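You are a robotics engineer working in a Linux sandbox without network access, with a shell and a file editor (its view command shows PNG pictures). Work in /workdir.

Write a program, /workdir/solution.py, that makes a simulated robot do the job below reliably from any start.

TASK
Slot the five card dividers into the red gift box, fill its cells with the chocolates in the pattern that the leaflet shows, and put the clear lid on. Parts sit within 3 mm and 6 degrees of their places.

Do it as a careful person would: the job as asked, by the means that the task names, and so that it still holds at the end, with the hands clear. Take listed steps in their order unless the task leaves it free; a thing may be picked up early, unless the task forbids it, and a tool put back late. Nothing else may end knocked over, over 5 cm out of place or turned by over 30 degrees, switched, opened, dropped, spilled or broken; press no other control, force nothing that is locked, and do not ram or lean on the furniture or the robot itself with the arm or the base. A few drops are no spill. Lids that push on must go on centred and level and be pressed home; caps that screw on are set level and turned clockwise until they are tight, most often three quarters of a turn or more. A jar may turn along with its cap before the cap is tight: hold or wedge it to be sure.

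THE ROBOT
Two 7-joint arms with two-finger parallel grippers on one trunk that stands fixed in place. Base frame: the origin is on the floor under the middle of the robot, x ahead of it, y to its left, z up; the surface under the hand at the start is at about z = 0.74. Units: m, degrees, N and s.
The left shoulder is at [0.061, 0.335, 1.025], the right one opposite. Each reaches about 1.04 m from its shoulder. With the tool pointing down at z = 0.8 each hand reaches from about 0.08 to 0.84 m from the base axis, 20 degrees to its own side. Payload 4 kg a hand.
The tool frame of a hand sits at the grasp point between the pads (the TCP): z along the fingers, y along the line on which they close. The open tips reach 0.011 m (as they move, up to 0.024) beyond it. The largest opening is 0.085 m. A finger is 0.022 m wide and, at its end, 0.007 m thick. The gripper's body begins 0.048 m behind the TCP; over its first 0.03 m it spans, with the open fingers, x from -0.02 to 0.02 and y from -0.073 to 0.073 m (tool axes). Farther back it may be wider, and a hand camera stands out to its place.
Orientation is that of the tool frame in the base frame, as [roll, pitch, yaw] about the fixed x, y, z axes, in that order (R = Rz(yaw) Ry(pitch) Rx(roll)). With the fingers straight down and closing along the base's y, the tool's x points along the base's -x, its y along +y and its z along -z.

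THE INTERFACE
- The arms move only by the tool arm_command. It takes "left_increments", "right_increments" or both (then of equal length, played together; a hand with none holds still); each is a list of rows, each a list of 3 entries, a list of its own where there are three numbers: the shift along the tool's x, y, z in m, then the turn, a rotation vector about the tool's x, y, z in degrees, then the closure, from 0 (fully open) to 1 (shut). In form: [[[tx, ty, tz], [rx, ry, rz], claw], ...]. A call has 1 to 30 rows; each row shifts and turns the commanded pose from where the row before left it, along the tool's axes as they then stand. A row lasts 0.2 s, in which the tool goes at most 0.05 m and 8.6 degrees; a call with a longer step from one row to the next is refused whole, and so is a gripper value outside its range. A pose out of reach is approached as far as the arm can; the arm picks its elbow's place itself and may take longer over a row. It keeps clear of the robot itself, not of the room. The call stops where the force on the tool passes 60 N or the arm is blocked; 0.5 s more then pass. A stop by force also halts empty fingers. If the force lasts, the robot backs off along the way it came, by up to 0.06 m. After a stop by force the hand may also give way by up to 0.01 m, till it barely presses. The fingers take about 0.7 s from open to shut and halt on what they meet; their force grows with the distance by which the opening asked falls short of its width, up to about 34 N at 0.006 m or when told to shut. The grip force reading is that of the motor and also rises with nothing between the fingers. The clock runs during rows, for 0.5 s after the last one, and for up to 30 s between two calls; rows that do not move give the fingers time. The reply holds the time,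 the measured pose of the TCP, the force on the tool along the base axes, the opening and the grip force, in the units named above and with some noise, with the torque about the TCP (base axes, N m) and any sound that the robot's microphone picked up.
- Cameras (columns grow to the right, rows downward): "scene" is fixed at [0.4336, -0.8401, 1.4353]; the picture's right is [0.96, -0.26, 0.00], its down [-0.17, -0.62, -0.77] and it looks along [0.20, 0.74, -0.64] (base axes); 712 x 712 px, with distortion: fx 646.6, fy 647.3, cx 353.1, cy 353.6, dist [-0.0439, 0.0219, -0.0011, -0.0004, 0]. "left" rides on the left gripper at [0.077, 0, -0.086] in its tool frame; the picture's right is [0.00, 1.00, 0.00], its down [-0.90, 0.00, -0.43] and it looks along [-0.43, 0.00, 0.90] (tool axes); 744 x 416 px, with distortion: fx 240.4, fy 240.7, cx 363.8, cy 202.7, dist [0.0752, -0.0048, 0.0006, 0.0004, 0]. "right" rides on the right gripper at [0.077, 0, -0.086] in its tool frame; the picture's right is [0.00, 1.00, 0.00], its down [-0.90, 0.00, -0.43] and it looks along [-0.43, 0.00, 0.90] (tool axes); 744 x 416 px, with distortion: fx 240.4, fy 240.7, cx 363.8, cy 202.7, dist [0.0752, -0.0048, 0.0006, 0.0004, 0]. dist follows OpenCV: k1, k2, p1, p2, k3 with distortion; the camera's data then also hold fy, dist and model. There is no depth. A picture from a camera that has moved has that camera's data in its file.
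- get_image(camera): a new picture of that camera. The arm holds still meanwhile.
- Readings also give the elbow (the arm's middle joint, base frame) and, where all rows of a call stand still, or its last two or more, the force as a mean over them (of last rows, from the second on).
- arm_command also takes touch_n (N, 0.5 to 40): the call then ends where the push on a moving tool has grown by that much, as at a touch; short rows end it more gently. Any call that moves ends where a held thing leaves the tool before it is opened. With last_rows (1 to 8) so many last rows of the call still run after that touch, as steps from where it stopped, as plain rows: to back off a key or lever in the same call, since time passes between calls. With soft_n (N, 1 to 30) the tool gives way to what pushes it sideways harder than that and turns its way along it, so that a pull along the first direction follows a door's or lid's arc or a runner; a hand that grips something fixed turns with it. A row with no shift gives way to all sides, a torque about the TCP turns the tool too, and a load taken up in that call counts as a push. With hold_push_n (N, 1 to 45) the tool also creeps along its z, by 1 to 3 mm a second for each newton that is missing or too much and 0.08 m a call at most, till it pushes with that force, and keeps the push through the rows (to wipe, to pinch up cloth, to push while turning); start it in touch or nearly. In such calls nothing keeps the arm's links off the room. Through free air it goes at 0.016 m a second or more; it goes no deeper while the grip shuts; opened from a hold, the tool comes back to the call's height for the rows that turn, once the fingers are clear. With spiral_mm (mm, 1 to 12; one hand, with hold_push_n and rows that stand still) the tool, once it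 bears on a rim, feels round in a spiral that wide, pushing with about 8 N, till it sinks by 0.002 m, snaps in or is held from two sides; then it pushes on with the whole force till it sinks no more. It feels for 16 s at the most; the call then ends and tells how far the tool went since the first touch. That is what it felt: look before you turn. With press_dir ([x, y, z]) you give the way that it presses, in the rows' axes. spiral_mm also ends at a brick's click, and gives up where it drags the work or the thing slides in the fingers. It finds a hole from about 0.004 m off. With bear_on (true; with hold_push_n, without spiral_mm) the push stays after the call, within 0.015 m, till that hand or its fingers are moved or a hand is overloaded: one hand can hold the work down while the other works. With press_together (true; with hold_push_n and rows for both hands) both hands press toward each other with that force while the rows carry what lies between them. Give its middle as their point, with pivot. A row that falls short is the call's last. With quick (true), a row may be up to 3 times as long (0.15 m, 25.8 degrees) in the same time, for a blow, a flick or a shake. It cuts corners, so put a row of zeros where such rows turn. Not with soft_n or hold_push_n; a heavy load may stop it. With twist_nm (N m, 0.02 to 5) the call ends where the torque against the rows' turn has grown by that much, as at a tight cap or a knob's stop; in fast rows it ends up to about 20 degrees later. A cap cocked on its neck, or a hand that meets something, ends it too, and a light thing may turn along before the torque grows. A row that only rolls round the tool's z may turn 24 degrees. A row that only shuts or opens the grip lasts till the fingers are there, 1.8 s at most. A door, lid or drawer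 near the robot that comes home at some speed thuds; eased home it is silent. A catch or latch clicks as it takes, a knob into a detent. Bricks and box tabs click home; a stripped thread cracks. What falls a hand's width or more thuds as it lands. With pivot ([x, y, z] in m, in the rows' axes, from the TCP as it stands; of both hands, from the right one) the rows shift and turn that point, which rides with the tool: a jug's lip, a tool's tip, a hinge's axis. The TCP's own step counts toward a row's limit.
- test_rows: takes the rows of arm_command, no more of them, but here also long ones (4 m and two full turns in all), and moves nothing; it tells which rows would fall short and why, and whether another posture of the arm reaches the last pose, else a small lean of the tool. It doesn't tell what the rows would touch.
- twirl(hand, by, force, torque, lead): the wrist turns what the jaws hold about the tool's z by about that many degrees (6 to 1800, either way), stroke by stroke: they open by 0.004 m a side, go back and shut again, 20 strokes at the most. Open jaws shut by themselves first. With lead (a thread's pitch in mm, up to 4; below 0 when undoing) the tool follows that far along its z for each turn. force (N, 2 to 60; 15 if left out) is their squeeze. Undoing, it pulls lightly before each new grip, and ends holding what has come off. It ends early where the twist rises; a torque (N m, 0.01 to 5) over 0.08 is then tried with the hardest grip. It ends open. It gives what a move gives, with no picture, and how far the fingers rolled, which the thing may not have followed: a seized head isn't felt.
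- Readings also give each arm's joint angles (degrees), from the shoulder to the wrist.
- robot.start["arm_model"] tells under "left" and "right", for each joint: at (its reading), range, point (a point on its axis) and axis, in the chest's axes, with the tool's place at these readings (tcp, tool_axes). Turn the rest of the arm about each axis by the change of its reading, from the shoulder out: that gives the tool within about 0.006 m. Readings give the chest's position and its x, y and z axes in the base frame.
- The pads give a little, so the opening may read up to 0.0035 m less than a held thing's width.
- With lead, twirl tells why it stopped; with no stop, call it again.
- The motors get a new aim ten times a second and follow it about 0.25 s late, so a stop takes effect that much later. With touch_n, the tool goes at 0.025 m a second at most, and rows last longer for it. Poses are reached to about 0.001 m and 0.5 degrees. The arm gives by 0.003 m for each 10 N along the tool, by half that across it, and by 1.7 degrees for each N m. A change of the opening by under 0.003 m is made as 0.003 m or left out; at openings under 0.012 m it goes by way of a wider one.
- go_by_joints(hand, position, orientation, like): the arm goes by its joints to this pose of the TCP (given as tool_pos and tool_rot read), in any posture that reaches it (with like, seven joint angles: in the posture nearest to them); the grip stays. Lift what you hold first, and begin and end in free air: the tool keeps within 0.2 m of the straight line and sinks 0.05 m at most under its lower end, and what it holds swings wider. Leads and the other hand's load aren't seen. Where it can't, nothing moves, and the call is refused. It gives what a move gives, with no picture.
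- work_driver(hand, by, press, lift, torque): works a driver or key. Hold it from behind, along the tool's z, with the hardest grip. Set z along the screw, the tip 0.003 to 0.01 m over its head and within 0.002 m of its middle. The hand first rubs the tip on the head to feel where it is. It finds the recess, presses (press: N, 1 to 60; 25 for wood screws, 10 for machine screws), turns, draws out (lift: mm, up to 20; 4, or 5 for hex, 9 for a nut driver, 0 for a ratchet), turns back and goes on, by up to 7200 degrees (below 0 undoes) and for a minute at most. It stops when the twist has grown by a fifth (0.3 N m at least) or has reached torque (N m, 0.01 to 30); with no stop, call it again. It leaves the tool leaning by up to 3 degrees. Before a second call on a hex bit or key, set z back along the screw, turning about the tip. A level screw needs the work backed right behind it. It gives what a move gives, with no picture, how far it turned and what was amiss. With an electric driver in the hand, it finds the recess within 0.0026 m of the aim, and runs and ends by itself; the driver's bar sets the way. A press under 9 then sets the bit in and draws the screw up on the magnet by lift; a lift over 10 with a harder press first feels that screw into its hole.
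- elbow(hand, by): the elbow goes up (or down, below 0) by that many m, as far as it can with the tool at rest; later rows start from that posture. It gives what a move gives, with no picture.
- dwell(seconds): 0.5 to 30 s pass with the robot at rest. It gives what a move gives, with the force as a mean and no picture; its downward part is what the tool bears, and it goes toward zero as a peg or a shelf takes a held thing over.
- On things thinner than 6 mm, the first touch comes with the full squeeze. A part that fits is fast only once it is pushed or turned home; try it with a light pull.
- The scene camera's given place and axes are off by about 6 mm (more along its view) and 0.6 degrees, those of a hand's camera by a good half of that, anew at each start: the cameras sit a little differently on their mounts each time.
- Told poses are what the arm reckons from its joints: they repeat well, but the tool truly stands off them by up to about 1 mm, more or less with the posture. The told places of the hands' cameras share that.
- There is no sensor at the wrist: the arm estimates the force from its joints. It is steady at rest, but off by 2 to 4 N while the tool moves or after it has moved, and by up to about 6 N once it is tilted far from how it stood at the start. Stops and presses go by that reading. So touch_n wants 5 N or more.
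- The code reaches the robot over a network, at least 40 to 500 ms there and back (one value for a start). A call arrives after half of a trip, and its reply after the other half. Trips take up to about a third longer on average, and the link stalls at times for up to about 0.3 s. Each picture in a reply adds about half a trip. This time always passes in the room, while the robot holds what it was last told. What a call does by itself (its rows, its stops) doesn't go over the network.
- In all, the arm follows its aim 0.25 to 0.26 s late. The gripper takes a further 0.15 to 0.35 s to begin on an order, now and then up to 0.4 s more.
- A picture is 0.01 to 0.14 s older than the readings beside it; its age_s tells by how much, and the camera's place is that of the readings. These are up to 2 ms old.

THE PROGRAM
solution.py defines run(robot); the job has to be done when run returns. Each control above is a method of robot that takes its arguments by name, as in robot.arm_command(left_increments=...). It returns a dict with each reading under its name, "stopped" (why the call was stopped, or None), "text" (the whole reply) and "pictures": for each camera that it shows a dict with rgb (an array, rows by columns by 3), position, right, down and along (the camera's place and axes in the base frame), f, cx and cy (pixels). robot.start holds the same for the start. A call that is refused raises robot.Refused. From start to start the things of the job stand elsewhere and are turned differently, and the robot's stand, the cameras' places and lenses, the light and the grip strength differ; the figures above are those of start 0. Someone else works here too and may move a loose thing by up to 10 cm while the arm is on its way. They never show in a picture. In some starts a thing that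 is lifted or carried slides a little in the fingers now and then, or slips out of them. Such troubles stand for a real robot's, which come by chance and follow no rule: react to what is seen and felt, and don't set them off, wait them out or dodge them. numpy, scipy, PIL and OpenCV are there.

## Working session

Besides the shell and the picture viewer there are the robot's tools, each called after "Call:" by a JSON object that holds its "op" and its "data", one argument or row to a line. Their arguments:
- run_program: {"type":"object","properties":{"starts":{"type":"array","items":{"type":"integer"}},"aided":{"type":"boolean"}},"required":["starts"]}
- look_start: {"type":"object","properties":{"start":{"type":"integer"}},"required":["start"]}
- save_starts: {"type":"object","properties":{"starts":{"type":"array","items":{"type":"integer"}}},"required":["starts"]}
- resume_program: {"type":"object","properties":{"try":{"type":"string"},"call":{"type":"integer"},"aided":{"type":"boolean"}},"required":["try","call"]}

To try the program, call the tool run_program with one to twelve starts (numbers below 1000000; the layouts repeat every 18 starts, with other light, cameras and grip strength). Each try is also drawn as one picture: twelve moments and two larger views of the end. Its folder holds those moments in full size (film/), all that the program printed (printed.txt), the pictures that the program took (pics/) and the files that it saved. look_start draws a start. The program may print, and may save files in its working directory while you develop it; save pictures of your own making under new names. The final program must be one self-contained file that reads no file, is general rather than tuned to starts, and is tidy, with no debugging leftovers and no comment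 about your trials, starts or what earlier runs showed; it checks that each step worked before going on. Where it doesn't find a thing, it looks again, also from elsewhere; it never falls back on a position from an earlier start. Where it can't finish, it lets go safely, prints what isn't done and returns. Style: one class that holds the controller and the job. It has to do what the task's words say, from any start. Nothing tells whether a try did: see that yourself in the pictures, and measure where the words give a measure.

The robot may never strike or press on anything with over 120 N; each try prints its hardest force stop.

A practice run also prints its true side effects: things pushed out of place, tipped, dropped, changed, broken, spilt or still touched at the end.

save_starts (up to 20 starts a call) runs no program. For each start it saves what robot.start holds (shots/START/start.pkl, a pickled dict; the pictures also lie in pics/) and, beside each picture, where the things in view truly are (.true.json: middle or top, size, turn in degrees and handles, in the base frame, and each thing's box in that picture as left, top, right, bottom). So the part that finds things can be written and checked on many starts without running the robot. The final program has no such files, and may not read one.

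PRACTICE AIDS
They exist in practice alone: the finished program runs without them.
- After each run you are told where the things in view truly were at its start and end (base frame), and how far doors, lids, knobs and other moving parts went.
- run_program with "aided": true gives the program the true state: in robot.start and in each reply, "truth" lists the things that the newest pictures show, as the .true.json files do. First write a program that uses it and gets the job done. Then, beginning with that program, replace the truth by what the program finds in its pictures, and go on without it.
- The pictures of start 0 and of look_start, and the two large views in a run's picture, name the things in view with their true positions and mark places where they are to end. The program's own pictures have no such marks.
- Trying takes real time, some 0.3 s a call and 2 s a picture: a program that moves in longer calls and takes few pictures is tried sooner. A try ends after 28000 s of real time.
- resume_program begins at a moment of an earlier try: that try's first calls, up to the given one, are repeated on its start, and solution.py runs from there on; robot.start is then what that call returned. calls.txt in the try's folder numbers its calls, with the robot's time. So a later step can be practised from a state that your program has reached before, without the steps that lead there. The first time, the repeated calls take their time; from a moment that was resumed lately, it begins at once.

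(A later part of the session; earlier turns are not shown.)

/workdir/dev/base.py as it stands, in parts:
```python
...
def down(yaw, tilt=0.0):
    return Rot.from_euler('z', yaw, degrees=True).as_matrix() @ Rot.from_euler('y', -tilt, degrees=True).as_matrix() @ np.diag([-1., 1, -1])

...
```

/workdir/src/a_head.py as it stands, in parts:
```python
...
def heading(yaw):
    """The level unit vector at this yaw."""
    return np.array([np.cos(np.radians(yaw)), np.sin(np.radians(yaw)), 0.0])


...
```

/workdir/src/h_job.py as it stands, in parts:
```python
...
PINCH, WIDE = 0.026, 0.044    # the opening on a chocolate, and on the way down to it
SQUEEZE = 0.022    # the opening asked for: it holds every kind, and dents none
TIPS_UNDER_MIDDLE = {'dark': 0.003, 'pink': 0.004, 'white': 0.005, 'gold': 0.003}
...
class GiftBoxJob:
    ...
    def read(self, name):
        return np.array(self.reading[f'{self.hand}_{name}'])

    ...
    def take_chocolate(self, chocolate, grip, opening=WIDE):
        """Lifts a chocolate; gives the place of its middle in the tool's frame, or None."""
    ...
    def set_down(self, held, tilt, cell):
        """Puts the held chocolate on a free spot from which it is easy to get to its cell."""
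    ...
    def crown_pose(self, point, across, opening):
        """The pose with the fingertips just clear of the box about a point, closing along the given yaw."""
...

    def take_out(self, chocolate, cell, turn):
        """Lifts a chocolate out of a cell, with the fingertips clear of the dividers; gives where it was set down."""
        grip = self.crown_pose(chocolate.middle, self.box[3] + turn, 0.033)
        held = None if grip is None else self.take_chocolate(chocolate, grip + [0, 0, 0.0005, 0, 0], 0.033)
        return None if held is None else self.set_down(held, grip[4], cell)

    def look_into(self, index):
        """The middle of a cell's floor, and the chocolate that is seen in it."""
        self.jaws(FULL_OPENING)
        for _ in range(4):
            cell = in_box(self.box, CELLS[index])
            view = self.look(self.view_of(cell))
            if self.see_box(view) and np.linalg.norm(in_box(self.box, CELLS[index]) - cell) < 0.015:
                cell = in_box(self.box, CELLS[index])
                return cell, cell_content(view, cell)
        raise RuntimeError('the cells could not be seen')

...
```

```bash
cd /workdir; cat src/a_head.py src/d_choc.py; cat dev/x_out.py
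```

```text
"""Fills a gift box: five card dividers, twelve chocolates as on the leaflet, and the lid."""
from contextlib import suppress
from itertools import product
from types import SimpleNamespace

import cv2
import numpy as np
from scipy.ndimage import gaussian_filter1d
from scipy.optimize import differential_evolution, least_squares
from scipy.spatial.transform import Rotation

# The robot. Lengths are in metres and angles in degrees throughout.
SHOULDER = {'left': np.array([0.061, 0.335, 1.025]), 'right': np.array([0.061, -0.335, 1.025])}
SIDE = {'left': 1, 'right': -1}
OTHER = {'left': 'right', 'right': 'left'}
UPPER_ARM, FOREARM, HAND = 0.421, 0.314, 0.3095
FULL_OPENING = 0.0853
FINGER_WIDTH = 0.022

# The things. Heights count from the table.
TABLE = 0.74
SLAB, CLUTTER = 0.012, 0.038    # the marble slab, and the tallest thing that lies about
TABLE_RGB = np.array([127.0, 100.0, 83.0])
PURPLE = np.array([0.77, -2.0, 1.23])    # a blend of r, g, b that is zero on wood and on grey
BOX_INSIDE = np.array([0.080, 0.060])
BOX_OUTSIDE = np.array([0.0827, 0.0627])
BOX_FLANGE = np.array([0.0905, 0.0705])
BOX_FLOOR, BOX_RIM = 0.004, 0.022
CELLS = np.array([(x, y, BOX_FLOOR) for y in (0.04, 0, -0.04) for x in (-0.06, -0.02, 0.02, 0.06)])
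UP = np.array([0.0, 0.0, 1.0])
LEVEL = np.eye(3)[:2]


# ---------------------------------------------------------------- geometry

def unit(v):
    return v / np.linalg.norm(v, axis=-1, keepdims=True)


def heading(yaw):
    """The level unit vector at this yaw."""
    return np.array([np.cos(np.radians(yaw)), np.sin(np.radians(yaw)), 0.0])


def yaw_of(v):
    return np.degrees(np.arctan2(v[1], v[0]))


def wrap(angle, period=360):
    return (angle + period / 2) % period - period / 2


def turned(yaw):
    """The axes of a thing that stands upright at this yaw."""
    return np.column_stack([heading(yaw), heading(yaw + 90), UP])


def tool_axes(yaw, tilt=0.0):
    """Fingers down, the camera behind them looking toward yaw; tilt swings the tips that way."""
    c, s = np.cos(np.radians(tilt)), np.sin(np.radians(tilt))
    return turned(yaw) @ np.array([[-c, 0, s], [0, 1, 0], [-s, 0, -c]])


def tip_reach(opening):
    """How far the fingertips stand beyond the tool point."""
    return np.interp(opening, [0.017, 0.029, 0.038, 0.051, 0.068, 0.085],
                     [0.0242, 0.0237, 0.0227, 0.0205, 0.0167, 0.0106])


def corner_drop(tilt):
    """How far a leaning fingertip's corner hangs under its middle."""
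    return FINGER_WIDTH / 2 * abs(np.sin(np.radians(tilt)))
# ---------------------------------------------------------------- chocolates

def dome(radius, shoulder, top, squareness=2.0):
    """A profile of (radius, height) pairs in mm: an upright side, rounded off from the shoulder on."""
    t = np.linspace(0, np.pi / 2, 7)
    rounded = np.clip([np.cos(t), np.sin(t)], 0, 1) ** (2 / squareness)
    return [(radius, 0), *zip(radius * rounded[0], shoulder + (top - shoulder) * rounded[1])]


def lathe(profile):
    """The points of a turned profile, about the middle of a chocolate."""
    return np.array([heading(a) * r + UP * h for r, h in profile for a in range(0, 360, 15)]) / 1e3 - UP * MIDDLE


MIDDLE, RADIUS = 0.0115, 0.0137
PROFILE = {'dark': dome(13.7, 12, 23.5), 'gold': dome(13.1, 13, 23, 2.6),
           'pink': [(13.6, 0), (13.6, 18.5), (12, 20.3)], 'white': [(13, 8.5)] + dome(13.3, 11, 24.2)[1:]}
BODY = {kind: lathe(profile) for kind, profile in PROFILE.items()}
BERRY = lathe([(4.2, 20.3), (3, 22)])
FOOT = {kind: lathe([(11, 0), (13.4, 8.5)] if kind == 'white' else PROFILE[kind][:1]) for kind in PROFILE}
TRUST = {'dark': (0.4, 8, 4, 14), 'pink': (1, 4, 3, 0), 'white': (1, 4, 0, 13), 'gold': (1, 4, 0, 0)}
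LEAST_SCORE = {'dark': 0.44, 'pink': 0.75, 'white': 0.2, 'gold': 0.65}
LEAST_GAIN = {'dark': 0.075, 'pink': 0.06, 'white': 0.09, 'gold': 0.035}    # by which a lean must beat upright
PATCH_STEP = 0.0005
LEANS = np.array([heading(a) * np.sin(t) + UP * np.cos(t) for t in np.radians(np.arange(0, 181, 15))
                  for a in np.linspace(0, 360, max(1, int(24 * np.sin(t))), endpoint=False)])


def girth(kind, height):
    """A chocolate's radius at this height over its foot."""
    radii, heights = np.transpose(PROFILE[kind]) / 1e3
    return np.interp(height, heights, radii)


def rough_chocolates(views):
    """Everything in these pictures that may be a chocolate, the likeliest first."""
    span = np.arange(-13, 14) * PLAN_STEP
    away = np.hypot(*np.meshgrid(span, span))
    found = []
    for view, kind in product(views, BODY):
        plan, seen = plan_of([view], kind, TABLE + 0.017)
        core, ring = (cv2.filter2D(np.dstack([plan, seen]), -1, np.float32(share(mask)))
                      for mask in (away < 0.011, abs(away - 0.023) < 0.003))
        score = (core[..., 0] - 2 * ring[..., 0]) * (ring[..., 1] > 0.75) * (core[..., 1] > 0.95)
        peaks = (score > 0.35) & (score == cv2.dilate(score, np.ones((13, 13))))
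        for row, col in np.argwhere(peaks):
            weights = plan[max(row - 9, 0):row + 10, max(col - 9, 0):col + 10]
            places = PLAN[max(row - 9, 0):row + 10, max(col - 9, 0):col + 10]
            middle = np.append(np.tensordot(weights, places, 2) / weights.sum(), TABLE + 0.017)
            found.append(SimpleNamespace(kind=kind, middle=middle, score=score[row, col] * unit(view.eye - middle)[2]))
    kept = []
    for spot in sorted(found, key=lambda spot: -spot.score):
        if all(np.linalg.norm(spot.middle - other.middle) > 0.022 for other in kept):
            kept.append(spot)
    return kept


def disc(size):
    return cv2.getStructuringElement(cv2.MORPH_ELLIPSE, (size, size))


def filled(mask):
    """The convex hull of the mask's biggest piece."""
    pieces = cv2.findContours(np.uint8(mask), cv2.RETR_EXTERNAL, cv2.CHAIN_APPROX_SIMPLE)[0]
    hull = np.zeros(mask.shape, np.float32)
    return cv2.fillConvexPoly(hull, cv2.convexHull(max(pieces, key=cv2.contourArea)), 1) if pieces else hull


def stripes(rgb):
    """How much each pixel is part of a thin orange line."""
    return cv2.morphologyEx(rgb, cv2.MORPH_TOPHAT, disc(7)) @ [1, 0, -1]


def chocolate_patch(view, kind, middle, reach):
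    """A square-on close-up round a point: evidence for a chocolate's body, outline and topping."""
    sight = unit(middle - view.eye)
    across = unit(np.cross(view.axes[:, 1], sight))
    axes = np.column_stack([across, np.cross(sight, across), sight])
    half = 40 + round(reach / PATCH_STEP)
    grid = np.dstack(np.meshgrid(*[np.arange(-half, half + 1) * PATCH_STEP] * 2))
    rgb, clear = colours_at(view, middle + grid @ axes[:, :2].T)
    topping = (likeness(rgb, 'berry') - 0.15) * (kind == 'pink')
    if kind == 'dark':
        lines = stripes(rgb)
        topping = ramp(lines, 6, max(16, 0.6 * lines.max())) - 0.06
        rgb = cv2.morphologyEx(rgb, cv2.MORPH_OPEN, disc(9))
    body = likeness(rgb, kind)
    if kind == 'white':
        body = np.maximum(body, filled(body > 0.5) * ramp(rgb[..., 1], 120, 140))
    else:
        body = np.maximum(body, cv2.erode(filled(body > 0.5), disc(7)) * (kind != 'pink'))

    smooth = cv2.GaussianBlur(np.log(rgb + 25), (0, 0), 1.0)
    outward = unit(grid + 1e-9)
    slope = np.gradient(smooth, axis=1) * outward[..., :1] + np.gradient(smooth, axis=0) * outward[..., 1:]
    edge, rise = (ridge / np.maximum(cv2.dilate(ridge, np.ones((7, 7))), 0.08) - 0.4
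                  for ridge in (np.linalg.norm(slope, axis=-1), np.maximum(slope.sum(-1), 0)))
    evidence = np.dstack([2 * body - 1, rise if kind == 'dark' else edge, topping, edge]) * clear[..., None] * TRUST[kind]
    return np.float32(evidence), axes, np.linalg.norm(middle - view.eye)


def chocolate_stencil(kind, axis, axes, distance):
    """What that evidence should be for a chocolate whose top points along axis."""
    side = unit(np.cross(axis, [1.0, 0.013, 0.007]))
    turn = np.column_stack([side, np.cross(axis, side), axis]).T @ axes
    facing = -turn[2, 2]

    def drawn(part):
        q = part @ turn
        hull = cv2.convexHull(np.int32((q[:, :2] / (1 + q[:, 2:] / distance) / PATCH_STEP * 0.985 + 40) * 16))
        return cv2.fillConvexPoly(np.zeros((81, 81), np.float32), hull, 1, shift=4)

    body, foot = drawn(BODY[kind]), drawn(FOOT[kind]) * (facing < (0 if kind == 'white' else -0.75))
    if kind == 'white':
        body *= 1 - foot
    outline, rim = np.hypot(*np.gradient(body)), np.hypot(*np.gradient(foot))
    if kind == 'dark':
        x, y = np.meshgrid(*[np.arange(-40, 41) * PATCH_STEP / RADIUS] * 2)
        normal = np.dstack([x, y, -np.sqrt(np.maximum(1 - x * x - y * y, 0))])
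        topping = body * (ramp(normal @ turn[2], 0.3, 0.6) - 0.5)
        body, outline = body * (1 - foot / 2), outline * (rim == 0)    # its foot may glare
    else:
        topping = drawn(BERRY) * (facing > 0.05)
    return np.float32(np.dstack([body, outline, topping, rim]) / (np.pi * (RADIUS / PATCH_STEP) ** 2))


def match_chocolate(views, kind, middle, leans, shifts):
    """The best score and middle for each lean, among the shifts of the given middle."""
    reach = np.linalg.norm(shifts, axis=1).max() + PATCH_STEP
    scores = np.tile(-np.float64((middle + shifts)[:, 2] < TABLE + 0.008), (len(leans), 1))
    for view in views:
        evidence, axes, distance = chocolate_patch(view, kind, middle, reach)
        pixels = (shifts @ axes[:, :2] / PATCH_STEP + (len(evidence) - 81) / 2)[:, None]
        for row, axis in zip(scores, leans):
            answer = cv2.matchTemplate(evidence, chocolate_stencil(kind, axis, axes, distance), cv2.TM_CCORR)
            row += sample(answer, pixels)[:, 0] / len(views)
    return scores.max(1), middle + shifts[scores.argmax(1)]


def lattice(reach, step, axes=np.eye(3)):
    span = np.arange(-round(reach / step), round(reach / step) + 1) * step
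    return np.array(list(product(span, repeat=len(axes)))) @ axes


def from_above(view, point, reach=0.018):
    """A level close-up round a point: its colours, and each pixel's distance and offset from the point."""
    offsets = np.dstack(np.meshgrid(*[np.arange(-reach, reach + 1e-6, PATCH_STEP)] * 2)) @ LEVEL
    return colours_at(view, point + offsets)[0], np.linalg.norm(offsets, axis=-1), offsets


def cream(rgb):
    return np.median(rgb @ PURPLE / (rgb[:, 1] + 1)) < -0.035


def shows_top(view, kind, middle):
    """Whether a picture from above shows the top of an upright chocolate of this kind."""
    rgb, away, offsets = from_above(view, middle + 0.009 * UP)
    light, inner = np.log(rgb[..., 1] + 10), away < 0.0093
    if kind == 'dark':    # stripes on every side of the middle
        halves = [inner & (offsets @ heading(a) > 0.001) for a in range(0, 360, 45)]
        return min(np.percentile(stripes(rgb)[half], 90) for half in halves) > 4
    if kind == 'pink':    # a berry in the middle
        return np.median(light[abs(away - 0.008) < 0.002]) - np.median(light[away < 0.0035]) > 0.45
    if kind == 'white':    # none of its brown cup
        return cream(rgb[inner]) and np.median(light[inner]) - np.percentile(light[inner], 3) < 0.6
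    return np.mean(rgb[inner, 1] > 220) < 0.6    # only the flat foot of the foil glares all over


def ground_share(view, middle, kind):
    """How much of the table round a chocolate looks like this kind of thing."""
    rgb, away, _ = from_above(view, np.append(middle[:2], TABLE), 0.027)
    return np.mean((likeness(rgb, kind) * rgb.any(-1))[abs(away - 0.026) < 0.001])


def is_chocolate(view, fit):
    """Whether a fit is good, and neither the lid's red bow nor a piece of something bigger that is dark."""
    rgb, away, _ = from_above(view, fit.middle)
    bow = likeness(rgb[away < 0.01], 'berry').mean() > 0.6
    gap = fit.score < 0.6 and ground_share(view, fit.middle, 'dark') > 0.2
    return fit.score > LEAST_SCORE[fit.kind] and not bow and not gap


def fit_chocolate(views, kind, middle):
    """The middle, axis and score of a chocolate that several pictures show near this point."""
    for reach, step in ((0.014, 0.001), (0.004, 0.0005)):
        middle = match_chocolate(views, kind, middle, [UP], lattice(reach, step))[1][0]
    aloft = middle[2] > TABLE + MIDDLE + 0.006 and ground_share(views[0], middle, 'wood') > 0.8
    top = shows_top(views[0], kind, middle) and not aloft    # a foot that is turned up passes for a whole one aloft
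    leans = LEANS if top else LEANS[LEANS[:, 2] < (0.1 if aloft else 0.9)]
    scores, middles = match_chocolate(views, kind, middle, leans, lattice(0.005, 0.0005) * (1 if top else 2.4))
    best = np.argmax(scores)
    leans = np.vstack([UP, unit(leans[best] + lattice(0.15, 0.15))])
    scores, middles = match_chocolate(views, kind, middles[best], leans, lattice(0.003, 0.00025))
    best = 0 if top and scores.max() < scores[0] + LEAST_GAIN[kind] else 1 + np.argmax(scores[1:])
    return SimpleNamespace(kind=kind, middle=middles[best], axis=leans[best], score=scores[best])


def find_truffle(view, middle):
    """A white truffle on the cream floor, by its dark rim: its middle and how distinct the rim is."""
    shifts = lattice(0.008, 0.0005, LEVEL)
    rings = np.array([[heading(a) * r for a in range(0, 360, 10)] for r in (0.0115, 0.0133, 0.0141)])
    light = np.log(colours_at(view, middle + shifts[:, None, None] + rings)[0].sum(-1) + 10)
    fall = np.clip(light[:, 0] - light[:, 1:].min(1), -0.1, 0.35)
    weights = np.exp(60 * fall.mean(1))
    return middle + weights @ shifts / weights.sum(), np.percentile(fall[weights.argmax()], 30)


def cell_content(view, cell):
    """The chocolate that a picture from above shows in a cell, or None. The kind of a fallen one is a guess."""
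    middle, found = cell + UP * MIDDLE, []
    for kind in ('dark', 'pink', 'gold'):
        (score,), (place,) = match_chocolate([view], kind, middle, [UP], lattice(0.009, 0.00025, LEVEL))
        found.append((score + 0.15 - LEAST_SCORE[kind], kind, place, score))
    margin, kind, place, score = max(found, key=lambda f: f[0])
    if margin < 0:
        kind, (place, rim) = 'white', find_truffle(view, middle)
        if rim < 0.2:
            rgb, away, _ = from_above(view, cell + 0.008 * UP)
            slopes = np.gradient(cv2.GaussianBlur(np.log(rgb + 25), (0, 0), 1.5), axis=(0, 1))
            plain = np.percentile(np.linalg.norm(slopes, axis=(0, 3))[away < 0.015], 95) < 0.14
            note('rim', rim, plain, cream(rgb[away < 0.008]))
            if plain:
                return None if cream(rgb[away < 0.008]) else SimpleNamespace(kind=None, middle=middle, upright=False)
            return SimpleNamespace(kind=kind, middle=place, upright=False)
    upright = shows_top(view, kind, place)
    if kind == 'gold':
        leaning = match_chocolate([view], kind, place, LEANS[LEANS[:, 2] < 0.8], lattice(0.003, 0.0005, LEVEL))[0]
        note('content', kind, score, leaning.max() - score)
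        upright = upright and leaning.max() < score + 0.025
    return SimpleNamespace(kind=kind, middle=place, upright=upright)
# every chocolate is put in, some on their sides or upside down; then the whole job has to sort it out
rng = np.random.default_rng(int(abs(job.robot.start['left_tool_pos'][0]) * 1e6))
job.use('left')
for bar, slot in SLOTS:
    job.fit_bar(bar, slot)
job.read_pattern()
order = sorted(range(12), key=lambda i: list(BODY).index(job.leaflet.pattern[i]))
for n, index in enumerate(order):
    if n % 2: continue
    kind = job.leaflet.pattern[index]; cell = in_box(job.box, CELLS[index])
    choc = job.find_chocolate(kind, cell, None)
    flips = int(rng.integers(0, 3))
    for f in range(flips):
        choc.axis = heading(rng.uniform(0, 360)) if abs(choc.axis[2]) > 0.8 else -choc.axis
        grip, put = job.chocolate_grip(choc, cell)
        held = job.take_chocolate(choc, grip)
        if held is None: break
        choc = job.find_chocolate(kind, cell, job.set_down(held, put, cell))
    choc.axis = UP
    grip, put = job.chocolate_grip(choc, cell)
    held = job.take_chocolate(choc, grip)
    if held is None: continue
    target = index if flips else order[(n + 5) % 12]
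    job.drop_in(target, held + [*rng.uniform(-0.005, 0.005, 2), 0])
    if job.holds(PINCH): job.set_down(held, grip[4], cell)
    note('STOPPED', 'SET %s %d %d' % (kind, target, flips))
job.fill_box()
job.fit_bar(RIBBON, (0, 0, 90))
job.park()
```

```bash
cd /workdir; cp -r src src_bak7; python - <<'E'
p='src/h_job.py'
s=open(p).read()
old=s[s.index("    def take_out(self"):s.index("    def look_into(self")]
new='''    def take_out(self, chocolate, cell, turn):
        """Lifts a chocolate out, with the fingertips just within its cell's walls; gives where it was set down."""
        across = self.box[3] + turn
        off = (chocolate.middle - cell) @ heading(across)
        point = chocolate.middle - heading(across) * (off - np.clip(off, -0.001, 0.001))
        grip = self.crown_pose(point, across, ASTRIDE)
        held = None if grip is None else self.take_chocolate(chocolate, grip - [0, 0, 0.0015, 0, 0], ASTRIDE)
        return None if held is None else self.set_down(held, grip[4], cell)

'''
s=s.replace(old,new)
s=s.replace("SQUEEZE = 0.022 ","ASTRIDE = 0.037    # the opening that has a fingertip over each wall of a cell\nSQUEEZE = 0.022 ")
open(p,'w').write(s)
E
python dev/build.py code dev/x_out.py; cat dev/build.py; cat dev/rep3.py; cat src/b_view.py src/c_box.py
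```

```text
1747 lines
import glob,sys,re
src='\n\n\n'.join(open(f).read().strip('\n') for f in sorted(glob.glob('/workdir/src/*.py')))+'\n'
if 'final' in sys.argv:
    src=''.join(l for l in src.splitlines(True) if not l.lstrip().startswith('note(') and '#DEV' not in l)
else:
    src+=open('/workdir/dev/debug_tail.py').read()
    r=''
    if 'resume' in sys.argv:
        import pickle,numpy as np
        run,n,code=sys.argv[sys.argv.index('resume')+1:][:3]; L=[e for e in pickle.load(open('/workdir/runs/'+run+'/log.pkl','rb')) if e['n']<=int(n)]
        P=[e for e in L if e['kind']=='pic']; M={e['cam']:e['mount'].tolist() for e in P if e['mount'] is not None}
        r='job.mount={k:np.array(v) for k,v in %r.items()}\njob.box=np.array(%r)\njob.hand=%r\n'%(M,P[-1]['box'].tolist(),P[-1]['cam'])
        r+='job.reading=job.robot.arm_command(**{job.hand+"_increments":[[[0,0,0],[0,0,0],0.0]]})\n' if 'hold' not in sys.argv else ''
        r+=code.replace(';;','\n')
    if 'code' in sys.argv: r=open(sys.argv[sys.argv.index('code')+1]).read()
    src+='\nRESUME=%r\n'%r
open('/workdir/solution.py','w').write(src); compile(src,'s','exec'); print(len(src.splitlines()),'lines')
"""Drop tests of chocolates."""
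from lib import *
import os
lim=int(os.environ.get('LIM',1400))
for run in sorted(sum([glob.glob('/workdir/runs/'+r+'*') for r in sys.argv[1:]],[])):
    print('==',run.split('/')[-1]); out=[]; box=None; last=None; on=False; seen={}
    for e in LOGS(run):
        if e['kind']=='pic': box=e['box']
        if e['kind']=='arm': last=e['reading']
        if e['kind']=='pic': hand=e['cam']
        if e['kind']!='note': continue
        a=e['args']; k=a[0]
        if k=='STOPPED':
            p=(np.array(last[hand+'_tool_pos'])-box[:3])@turned(box[3])*1e3
            out.append('\n%d %s%s'%(e['n'],'DROP' if 'INJ' in a[1] else 'SLIP' if 'held' in a[1] else a[1][:110],np.round(p).astype(int).tolist()))
        if k=='cell':
            c='-' if a[3] is None else str(a[3][0])[0]+('' if a[3][1] else '~')+('%.0f'%np.linalg.norm(a[4]) if np.linalg.norm(a[4])>2.4 else '')
            if c!=a[2][0] and (c!='-' or a[1] in seen): out.append('%d:c%d%s=%s'%(e['n'],a[1],a[2][0],c))
            seen[a[1]]=1
        if k=='examine' and (a[4][2]<0.99 or a[5]<LEAST_SCORE[a[1]]): out.append('ex%s(%.1f,%s)'%(a[1][0],a[4][2],'ok' if a[5]>LEAST_SCORE[a[1]] else 'no'))
        if k=='gripped' and not 21<a[1]<29: out.append('G%.0f'%a[1])
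        if k=='touch' and a[1]>3: out.append('touch%.0f'%a[1])
        if k=='stage': out.append('stage')
        if k=='NOTFOUND': out.append('NOTFOUND')
        if k=='after' and a[1]=='lid': out.append('lid%s'%(None if a[2] is None else np.round([*a[2],a[4]]).astype(int).tolist()))
        if k=='lying' and a[1]=='lid': out.append('ly%s'%(None if a[2] is None else int(a[2][2]-740)))
        if k=='FAILED': out.append('\n%d FAILED '%e['n']+a[1].splitlines()[-1])
    s=' '.join(out).replace(', ',','); print(s if len(s)<lim else s[:lim-100]+' ... '+s[-100:])
# ---------------------------------------------------------------- pictures

def make_view(picture, tool_pos, tool_rot, opening, mount):
    """A picture, levelled on the table's colour, with its camera and the pixels the hand hides."""
    rgb = picture['rgb'].astype(np.float32)
    coarse = rgb[::3, ::3].reshape(-1, 3)
    r, g, b = coarse.T
    wood = (r > 1.12 * g) & (r < 1.6 * g) & (g > 1.03 * b) & (g < 1.6 * b) & (g > 35)
    if wood.sum() > 500:
        rgb *= (TABLE_RGB / np.median(coarse[wood], axis=0)).astype(np.float32)
    axes = np.column_stack([picture['right'], picture['down'], picture['along']])
    view = SimpleNamespace(
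        rgb=rgb, told=(np.array(picture['position']), Rotation.from_matrix(axes).as_matrix()),
        focal=np.array([picture['f'], picture.get('fy', picture['f'])]),
        centre=np.array([picture['cx'], picture['cy']]),
        dist=np.array(picture.get('dist', np.zeros(5)), float))
    set_mount(view, mount)

    view.clear = np.ones(rgb.shape[:2], np.float32)
    tip, gap = tip_reach(opening), opening / 2
    parts = [[(0.016, -0.022, 0.022, -0.053), (0.034, -0.036, 0.036, -0.069)]]
    for side in (-1, 1):
        pad = (0.011, side * gap, side * (gap + 0.008), tip)
        heel = (0.012, side * gap, side * (gap + 0.016), tip - 0.038)
        joint = (0.016, side * (gap + 0.002), side * (gap + 0.028), tip - 0.046)
        root = (0.020, side * 0.011, side * (gap / 4 + 0.055), -0.068)
        parts += [[pad, heel], [joint, root]]
    for part in parts:
        corners = [(sign * x, y, z) for x, *ys, z in part for y in ys for sign in (-1, 1)]
        hide(view, np.array(corners) @ tool_rot.T + tool_pos)
    return view


def hide(view, corners):
    """Marks the pixels that a body with these corners covers as not to be used."""
    cv2.fillConvexPoly(view.clear, cv2.convexHull(np.int32(np.round(project(view, corners)))), 0)


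def set_mount(view, mount):
    """Corrects the told camera pose by a shift and a rotation vector in the camera's axes."""
    position, axes = view.told
    view.eye = position + axes @ mount[:3]
    view.axes = axes @ Rotation.from_rotvec(mount[3:]).as_matrix()


def project(view, points):
    q = (points - view.eye) @ view.axes
    depth = np.maximum(q[..., 2], 1e-3)
    x, y = q[..., 0] / depth, q[..., 1] / depth
    r2 = np.minimum(x * x + y * y, 4.0)
    k1, k2, p1, p2, k3 = view.dist
    bend = 1 + r2 * (k1 + r2 * (k2 + r2 * k3))
    bent = np.stack([x * bend + 2 * p1 * x * y + p2 * (r2 + 2 * x * x),
                     y * bend + 2 * p2 * x * y + p1 * (r2 + 2 * y * y)], axis=-1)
    return np.clip(bent * view.focal + view.centre, -2e4, 2e4)


def on_level(view, pixels, z):
    """Where the rays through these pixels meet the level plane at z."""
    (fx, fy), (cx, cy) = view.focal, view.centre
    matrix = np.array([[fx, 0, cx], [0, fy, cy], [0, 0, 1]])
    flat = cv2.undistortPoints(np.reshape(pixels, (-1, 1, 2)).astype(float), matrix, view.dist)[:, 0]
    rays = np.column_stack([flat, np.ones(len(flat))]) @ view.axes.T
    return view.eye + rays * ((z - view.eye[2]) / np.minimum(rays[:, 2:], -1e-3))


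def sample(image, pixels):
    grid = pixels.reshape(len(pixels), -1, 2).astype(np.float32)
    values = cv2.remap(image, grid[..., 0], grid[..., 1], cv2.INTER_LINEAR)
    return values.reshape(pixels.shape[:-1] + image.shape[2:])


def colours_at(view, points):
    """The colours seen at these points, and how freely each is seen (0 to 1)."""
    pixels = project(view, points)
    return sample(view.rgb, pixels), sample(view.clear, pixels)


def ramp(x, none, full):
    return np.clip((x - none) / (full - none), 0, 1)


def likeness(rgb, kind):
    """How much each colour is that of this kind of thing, from 0 to 1."""
    r, g, b = np.moveaxis(rgb + 3, -1, 0)
    warm, blue = np.log(r / g), np.log(b / g)
    purple = warm + 1.26 * blue    # zero on wood and on grey, below zero on yellow
    if kind == 'red':
        return ramp(purple, 0.16, 0.36) * ramp(r, 25, 40)
    if kind == 'pink':
        return ramp(purple, 0.22, 0.5) * ramp(r, 55, 85)
    if kind == 'berry':
        return ramp(warm, 0.8, 1.15)
    if kind == 'gold':
        return ramp(purple, -0.3, -0.8) * ramp(r, 30, 50)
    if kind == 'card':
        return ramp(rgb @ [0.47, -2.0, 1.69], -15, -55)    # zero on wood and on the box's cream floor
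    if kind == 'white':
        return ramp(purple, -0.04, -0.13) * ramp(warm, 0.2, 0.13) * ramp(g, 80, 130) * ramp(purple, -0.55, -0.35)
    if kind == 'dark':
        return ramp(g, 78, 50) * ramp(purple, 0.45, 0.3) * ramp(purple, -0.6, -0.3)
    if kind == 'pale':
        return ramp(warm, 0.2, 0.1) * ramp(g, 110, 150) * ramp(purple, -0.45, -0.3)
    if kind == 'marble':
        return ramp(abs(purple), 0.12, 0.06) * ramp(warm, 0.12, 0.06) * ramp(g, 60, 80)
    return ramp(abs(purple), 0.16, 0.09) * ramp(warm, 0.05, 0.12) * ramp(g, 38, 55) * ramp(g, 190, 160)


PLAN_STEP = 0.002
PLAN = np.dstack(np.meshgrid(np.arange(0.2, 1.05, PLAN_STEP), np.arange(-0.62, 0.62, PLAN_STEP)))


def plan_of(views, kind, z):
    """The table from above: the likeness to a kind at height z, and where it was seen at all."""
    points = np.dstack([PLAN, np.full(PLAN.shape[:2], z)])
    total, weight = 0, 0
    for view in views:
        rgb, clear = colours_at(view, points)
        steep = clear * ramp(unit(view.eye - points)[..., 2], 0.42, 1.0) ** 2
        total, weight = total + steep * likeness(rgb, kind), weight + steep
    return np.float32(total / np.maximum(weight, 1e-6)), np.float32(weight > 1e-4)


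def best_match(plan, stencil):
    """The place, yaw and score at which stencil(along, across) answers most on the plan."""
    span = np.arange(-55, 56) * PLAN_STEP
    grid = np.dstack(np.meshgrid(span, span))
    found = []
    for yaw in range(0, 180, 4):
        along, across = np.moveaxis(abs(grid @ turned(yaw)[:2, :2]), -1, 0)
        answer = cv2.filter2D(plan, -1, np.float32(stencil(along, across)), borderType=cv2.BORDER_CONSTANT)
        _, score, _, (col, row) = cv2.minMaxLoc(answer)
        found.append((score, *PLAN[row, col], yaw))
    score, *pose = max(found)
    return np.array(pose), score


def share(mask):
    return mask / mask.sum()


# ---------------------------------------------------------------- the box

def in_box(box, points):
    """Points given in the frame of a thing at the pose (x, y, z, yaw), in the base frame."""
    return np.asarray(points) @ turned(box[3]).T + box[:3]


def beyond(pose, half_size, points):
    """How far points lie outside a level rectangle at this pose."""
    return np.max(abs((points[..., :2] - pose[:2]) @ turned(pose[3])[:2, :2]) - half_size, axis=-1)


def rough_box(views):
    def stencil(along, across):
        out = np.maximum(along - BOX_INSIDE[0], across - BOX_INSIDE[1])
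        return (share(abs(out - 0.005) < 0.005) - share(abs(out + 0.016) < 0.004) / 2
                - share(abs(out - 0.024) < 0.004) / 2)
    (x, y, yaw), score = best_match(plan_of(views, 'red', TABLE + 0.008)[0], stencil)
    return np.array([x, y, TABLE, yaw]) if score > 0.33 else None


def box_outline(view, box, with_rim):
    """Points on the box's outline, and on the inside of its rim, with the way into the red."""
    eye = (view.eye - box[:3]) @ turned(box[3])
    points, ways = [], []
    for axis, sign in product((0, 1), (-1, 1)):
        out = np.eye(3)[axis] * sign
        far, wall = eye @ out, BOX_OUTSIDE[axis]
        shadow = wall + (wall - far) * (BOX_RIM - BOX_FLOOR) / (eye[2] - BOX_RIM)
        if shadow > BOX_FLANGE[axis]:
            borders = [(BOX_OUTSIDE, BOX_RIM, -1)]
        else:
            borders = [(BOX_FLANGE, BOX_FLOOR, -1)]
        for size, height, way in borders + [(BOX_INSIDE, BOX_RIM, 1)] * with_rim:
            for along in np.linspace(-0.9, 0.9, 28) * size[1 - axis]:
                points.append(out * size[axis] + np.eye(3)[1 - axis] * along + UP * height)
                ways.append(out * way)
    return np.array(points), np.array(ways)


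def box_edges(view, box, reach):
    """Finds those borders within reach pixels: their points, pixels and normals."""
    points, ways = box_outline(view, box, with_rim=reach <= 3)
    seen = project(view, in_box(box, points))
    tangent = unit(project(view, in_box(box, points + 1e-3 * np.cross(ways, UP))) - seen + 1e-9)
    normal = tangent[:, ::-1] * [1, -1]
    normal *= np.sign(np.sum(normal * (project(view, in_box(box, points + 1e-3 * ways)) - seen), 1))[:, None]
    steps = np.arange(-reach - 2.5, reach + 2.6, 0.5)
    pixels = (seen[:, None, None] + normal[:, None, None] * steps[:, None, None]
              + tangent[:, None, None] * np.arange(-2, 3)[:, None])
    rgb, clear = sample(view.rgb, pixels).mean(2), sample(view.clear, pixels).min(2)

    purple = rgb @ PURPLE
    rise = purple[:, 4:] - purple[:, :-4]
    outermost = ramp(purple[:, :-4], 45, 15) if reach > 3 else 1
    at = np.argmax((rise * outermost)[:, 3:-3], axis=1) + 3
    rows, near = np.arange(len(points)), np.arange(-3, 4)
    peak = rise[rows[:, None], at[:, None] + near]
    peak = np.maximum(peak - 0.5 * peak[:, 3:4], 0) + 1e-9
    offset = steps[at + 2] + peak @ (near * 0.5) / peak.sum(1) + 0.45    # blur widens the narrow rim
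    good = ((rise[rows, at] > 8) & (purple[rows, at + 5] > 10)
            & (clear[rows, at - 3] > 0.9) & (clear[rows, at + 5] > 0.9))
    in_sight = (sample(view.clear, seen[:, None]) > 0.9).sum()
    return points[good], (seen + normal * offset[:, None])[good], normal[good], in_sight


def fit_outlines(views, x, scale, poses, prior, reaches):
    """Fits x so that the boxes poses(x), one a view, lie on their edges; gives x or None, and its support."""
    def misses(x):
        return np.concatenate([np.sum((project(view, in_box(box, points)) - pixels) * normals, 1)
                               for view, box, (points, pixels, normals, _) in zip(views, poses(x), edges)])

    def cost(x):
        miss = misses(x) / (reach / 5)
        return np.concatenate([0.4 * miss / (1 + miss ** 2) ** 0.27, prior(x)])

    for reach in reaches:
        edges = [box_edges(view, box, reach) for view, box in zip(views, poses(x))]
        if min(len(e[0]) for e in edges) < 20:
            return None, 0
        x = least_squares(cost, x, x_scale=scale, max_nfev=15).x
    agreed = abs(misses(x)) < 1.0
    on_ends = np.concatenate([abs(e[0][:, 0]) > BOX_INSIDE[0] - 1e-6 for e in edges])
    enough = agreed.sum() > 0.4 * sum(e[3] for e in edges)
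    both_ways = min(agreed[on_ends].sum(), agreed[~on_ends].sum()) >= 8
    return (x, agreed.sum()) if enough and both_ways and abs(x[2] - TABLE) < 0.0022 else (None, 0)


def fit_box(view, box, wide=(12, 6, 3, 2)):
    """The box's pose as this picture shows it, or None if it is not near the given one."""
    fits = [fit_outlines([view], np.array([*box[:2], TABLE, box[3]]), [1e-3, 1e-3, 1e-3, 0.5],
                         lambda x: [x], lambda x: (x[2:3] - TABLE) / 0.001, reaches) for reaches in (wide, (3, 2))]
    return max(fits, key=lambda fit: fit[1])[0]    # the wide search takes the rim for a flange that is hidden


def fit_mount(views, box):
    """The box's pose and the camera's mount, from pictures at different turns of the hand."""
    scale = np.array([1e-3, 1e-3, 1e-4, 0.5] + [4e-3] * 3 + [6e-3] * 3 + [6e-4] * 3 * len(views))
    start = np.concatenate([box, np.zeros(len(scale) - 4)])
    start[2] = TABLE
    weight = np.where(np.isin(np.arange(len(scale)), (0, 1, 3)), 0, 1 / scale)

    def poses(x):
        for view in views:
            set_mount(view, x[4:10])
        return [x[:4] + [*play, 0] for play in x[10:].reshape(-1, 3)]

    x = fit_outlines(views, start, scale, poses, lambda x: (x - start) * weight, (20, 12, 6, 3, 2))[0]
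    return (None, None) if x is None else (x[:4], x[4:10])
```

Call:
{"op": "run_program", "data": {
  "starts": [144,145,146,147]
}}

```text
start 144: the program ran to its end; ended at 3607 s after 2437 calls; force stops 0; side effects: none; picture: runs/041_start144/film.png
truly, at the start (base frame, m): red gift box middle [0.578, 0.036, 0.751], turned 180.0 degrees; long card divider middle [0.621, 0.327, 0.756], turned -98.0 degrees; long card divider middle [0.558, 0.335, 0.756], turned -98.0 degrees; short card divider middle [0.494, 0.344, 0.756], turned -98.0 degrees; short card divider middle [0.526, 0.34, 0.756], turned -98.0 degrees; short card divider middle [0.589, 0.331, 0.756], turned -98.0 degrees; dark chocolate middle [0.464, -0.36, 0.752], turned 159.0 degrees; dark chocolate middle [0.599, -0.319, 0.764], turned 15.0 degrees; dark chocolate middle [0.741, -0.057, 0.752], turned 70.0 degrees; dark chocolate middle [0.636, -0.22, 0.764], turned 30.0 degrees; raspberry chocolate middle [0.659, -0.368, 0.751], turned -161.0 degrees; raspberry chocolate middle [0.739, -0.319, 0.751], turned -47.0 degrees; raspberry chocolate middle [0.602, -0.398, 0.751], turned 58.0 degrees; raspberry chocolate middle [0.521, -0.313, 0.763], turned -77.0 degrees; white truffle middle [0.759, -0.172, 0.752], turned -136.0 degrees; white truffle middle [0.537, -0.409, 0.752], turned -176.0 degrees
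truly, at the end (base frame, m): red gift box middle [0.595, 0.049, 0.751], turned -176.0 degrees; long card divider middle [0.596, 0.028, 0.752], turned -176.0 degrees; long card divider middle [0.593, 0.069, 0.752], turned -176.0 degrees; short card divider middle [0.555, 0.046, 0.752], turned -87.0 degrees; short card divider middle [0.636, 0.052, 0.752], turned -86.0 degrees; short card divider middle [0.595, 0.049, 0.752], turned -87.0 degrees; dark chocolate middle [0.532, 0.084, 0.756], turned 34.0 degrees; dark chocolate middle [0.614, 0.049, 0.756], turned 96.0 degrees; dark chocolate middle [0.574, 0.048, 0.756], turned 77.0 degrees; dark chocolate middle [0.438, -0.104, 0.753], turned 165.0 degrees; raspberry chocolate middle [0.654, 0.053, 0.755], turned 154.0 degrees; raspberry chocolate middle [0.534, 0.045, 0.755], turned -21.0 degrees; raspberry chocolate middle [0.615, 0.011, 0.755], turned 56.0 degrees; raspberry chocolate middle [0.572, 0.087, 0.755], turned -144.0 degrees; white truffle middle [0.656, 0.007, 0.756], turned -76.0 degrees; white truffle middle [0.612, 0.091, 0.756], turned -176.0 degrees
FAILED RuntimeError('too many attempts came to nothing')

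start 145: the program ran to its end; ended at 3090 s after 2157 calls; force stops 0; side effects: none; picture: runs/041_start145/film.png
truly, at the start (base frame, m): red gift box middle [0.614, 0.083, 0.751], turned 51.0 degrees; long card divider middle [0.801, 0.337, 0.756], turned -108.0 degrees; long card divider middle [0.74, 0.357, 0.756], turned -108.0 degrees; short card divider middle [0.679, 0.377, 0.756], turned -108.0 degrees; short card divider middle [0.71, 0.367, 0.756], turned -108.0 degrees; short card divider middle [0.77, 0.347, 0.756], turned -108.0 degrees; dark chocolate middle [0.61, -0.15, 0.764], turned -55.0 degrees; dark chocolate middle [0.728, -0.352, 0.752], turned 116.0 degrees; dark chocolate middle [0.54, -0.242, 0.752], turned 12.0 degrees; dark chocolate middle [0.764, 0.0, 0.752], turned -151.0 degrees; raspberry chocolate middle [0.533, -0.178, 0.751], turned 125.0 degrees; raspberry chocolate middle [0.786, -0.174, 0.751], turned 44.0 degrees; raspberry chocolate middle [0.677, -0.142, 0.763], turned -47.0 degrees; raspberry chocolate middle [0.784, -0.09, 0.751], turned -169.0 degrees; white truffle middle [0.677, -0.353, 0.753], turned -117.0 degrees; white truffle middle [0.599, -0.231, 0.764], turned -78.0 degrees
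truly, at the end (base frame, m): red gift box middle [0.634, 0.129, 0.751], turned 49.0 degrees; long card divider middle [0.649, 0.116, 0.752], turned -131.0 degrees; long card divider middle [0.619, 0.142, 0.752], turned -131.0 degrees; short card divider middle [0.634, 0.13, 0.752], turned -40.0 degrees; short card divider middle [0.66, 0.16, 0.752], turned -40.0 degrees; short card divider middle [0.608, 0.099, 0.752], turned -40.0 degrees; dark chocolate middle [0.648, 0.146, 0.756], turned -40.0 degrees; dark chocolate middle [0.621, 0.116, 0.756], turned 109.0 degrees; dark chocolate middle [0.626, 0.049, 0.756], turned 5.0 degrees; dark chocolate middle [0.564, 0.111, 0.756], turned -158.0 degrees; raspberry chocolate middle [0.674, 0.176, 0.755], turned -160.0 degrees; raspberry chocolate middle [0.591, 0.14, 0.755], turned 40.0 degrees; raspberry chocolate middle [0.677, 0.118, 0.755], turned -131.0 degrees; raspberry chocolate middle [0.595, 0.083, 0.755], turned -159.0 degrees; white truffle middle [0.652, 0.089, 0.756], turned 74.0 degrees; white truffle middle [0.617, 0.17, 0.756], turned -82.0 degrees
FAILED RuntimeError('no more dark chocolates were found')

start 146: the program ran to its end; ended at 1987 s after 1430 calls; force stops 0; side effects: none; picture: runs/041_start146/film.png
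truly, at the start (base frame, m): red gift box middle [0.643, 0.061, 0.751], turned 1.0 degrees; long card divider middle [0.681, 0.295, 0.756], turned -69.0 degrees; long card divider middle [0.621, 0.272, 0.756], turned -69.0 degrees; short card divider middle [0.562, 0.249, 0.756], turned -69.0 degrees; short card divider middle [0.592, 0.261, 0.756], turned -69.0 degrees; short card divider middle [0.651, 0.284, 0.756], turned -69.0 degrees; dark chocolate middle [0.491, 0.06, 0.752], turned 150.0 degrees; dark chocolate middle [0.502, -0.178, 0.752], turned 83.0 degrees; dark chocolate middle [0.678, -0.257, 0.764], turned -107.0 degrees; dark chocolate middle [0.506, 0.013, 0.752], turned -95.0 degrees; raspberry chocolate middle [0.548, -0.328, 0.751], turned -180.0 degrees; raspberry chocolate middle [0.645, -0.311, 0.763], turned -64.0 degrees; raspberry chocolate middle [0.658, -0.066, 0.753], turned -2.0 degrees; raspberry chocolate middle [0.789, -0.272, 0.751], turned -175.0 degrees; white truffle middle [0.724, -0.079, 0.752], turned 44.0 degrees; white truffle middle [0.781, -0.05, 0.752], turned 42.0 degrees
truly, at the end (base frame, m): red gift box middle [0.641, 0.057, 0.751], turned 0.0 degrees; long card divider middle [0.64, 0.037, 0.752], turned 0.0 degrees; long card divider middle [0.641, 0.077, 0.752], turned 0.0 degrees; short card divider middle [0.64, 0.057, 0.752], turned -92.0 degrees; short card divider middle [0.681, 0.056, 0.752], turned -91.0 degrees; short card divider middle [0.6, 0.057, 0.752], turned -91.0 degrees; dark chocolate middle [0.7, 0.016, 0.756], turned 178.0 degrees; dark chocolate middle [0.661, 0.056, 0.756], turned -29.0 degrees; dark chocolate middle [0.621, 0.057, 0.756], turned -145.0 degrees; dark chocolate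 middle [0.58, 0.096, 0.756], turned -91.0 degrees; raspberry chocolate middle [0.661, 0.015, 0.755], turned 115.0 degrees; raspberry chocolate middle [0.581, 0.057, 0.755], turned -60.0 degrees; raspberry chocolate middle [0.621, 0.097, 0.755], turned 177.0 degrees; raspberry chocolate middle [0.701, 0.056, 0.755], turned -127.0 degrees; white truffle middle [0.662, 0.096, 0.756], turned 68.0 degrees; white truffle middle [0.622, 0.017, 0.756], turned 48.0 degrees

start 147: the program ran to its end; ended at 2494 s after 1836 calls; force stops 0; side effects: none; picture: runs/041_start147/film.png
truly, at the start (base frame, m): red gift box middle [0.625, 0.086, 0.751], turned -91.0 degrees; long card divider middle [0.608, 0.35, 0.756], turned -93.0 degrees; long card divider middle [0.544, 0.354, 0.756], turned -93.0 degrees; short card divider middle [0.48, 0.358, 0.756], turned -93.0 degrees; short card divider middle [0.512, 0.356, 0.756], turned -93.0 degrees; short card divider middle [0.576, 0.352, 0.756], turned -93.0 degrees; dark chocolate middle [0.531, -0.323, 0.752], turned 61.0 degrees; dark chocolate middle [0.549, -0.11, 0.752], turned 143.0 degrees; dark chocolate middle [0.614, 0.209, 0.752], turned 6.0 degrees; dark chocolate middle [0.787, -0.159, 0.752], turned 14.0 degrees; raspberry chocolate middle [0.506, 0.062, 0.751], turned 128.0 degrees; raspberry chocolate middle [0.578, -0.052, 0.763], turned 55.0 degrees; raspberry chocolate middle [0.746, -0.258, 0.763], turned 82.0 degrees; raspberry chocolate middle [0.534, -0.234, 0.751], turned 92.0 degrees; white truffle middle [0.807, -0.041, 0.752], turned -107.0 degrees; white truffle middle [0.713, -0.092, 0.764], turned -85.0 degrees
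truly, at the end (base frame, m): red gift box middle [0.704, 0.143, 0.751], turned -96.0 degrees; long card divider middle [0.724, 0.141, 0.752], turned -96.0 degrees; long card divider middle [0.684, 0.145, 0.752], turned -96.0 degrees; short card divider middle [0.7, 0.102, 0.752], turned 174.0 degrees; short card divider middle [0.708, 0.183, 0.752], turned 173.0 degrees; short card divider middle [0.704, 0.142, 0.752], turned 174.0 degrees; dark chocolate middle [0.66, 0.087, 0.756], turned 93.0 degrees; dark chocolate middle [0.751, 0.199, 0.756], turned 147.0 degrees; dark chocolate middle [0.708, 0.163, 0.756], turned -27.0 degrees; dark chocolate middle [0.704, 0.124, 0.756], turned 44.0 degrees; raspberry chocolate middle [0.661, 0.126, 0.755], turned 116.0 degrees; raspberry chocolate middle [0.699, 0.083, 0.755], turned 2.0 degrees; raspberry chocolate middle [0.71, 0.203, 0.755], turned 72.0 degrees; raspberry chocolate middle [0.747, 0.159, 0.755], turned 83.0 degrees; white truffle middle [0.743, 0.118, 0.756], turned -76.0 degrees; white truffle middle [0.666, 0.168, 0.756], turned -56.0 degrees
FAILED RuntimeError('the chocolates would not stay in their places')
```

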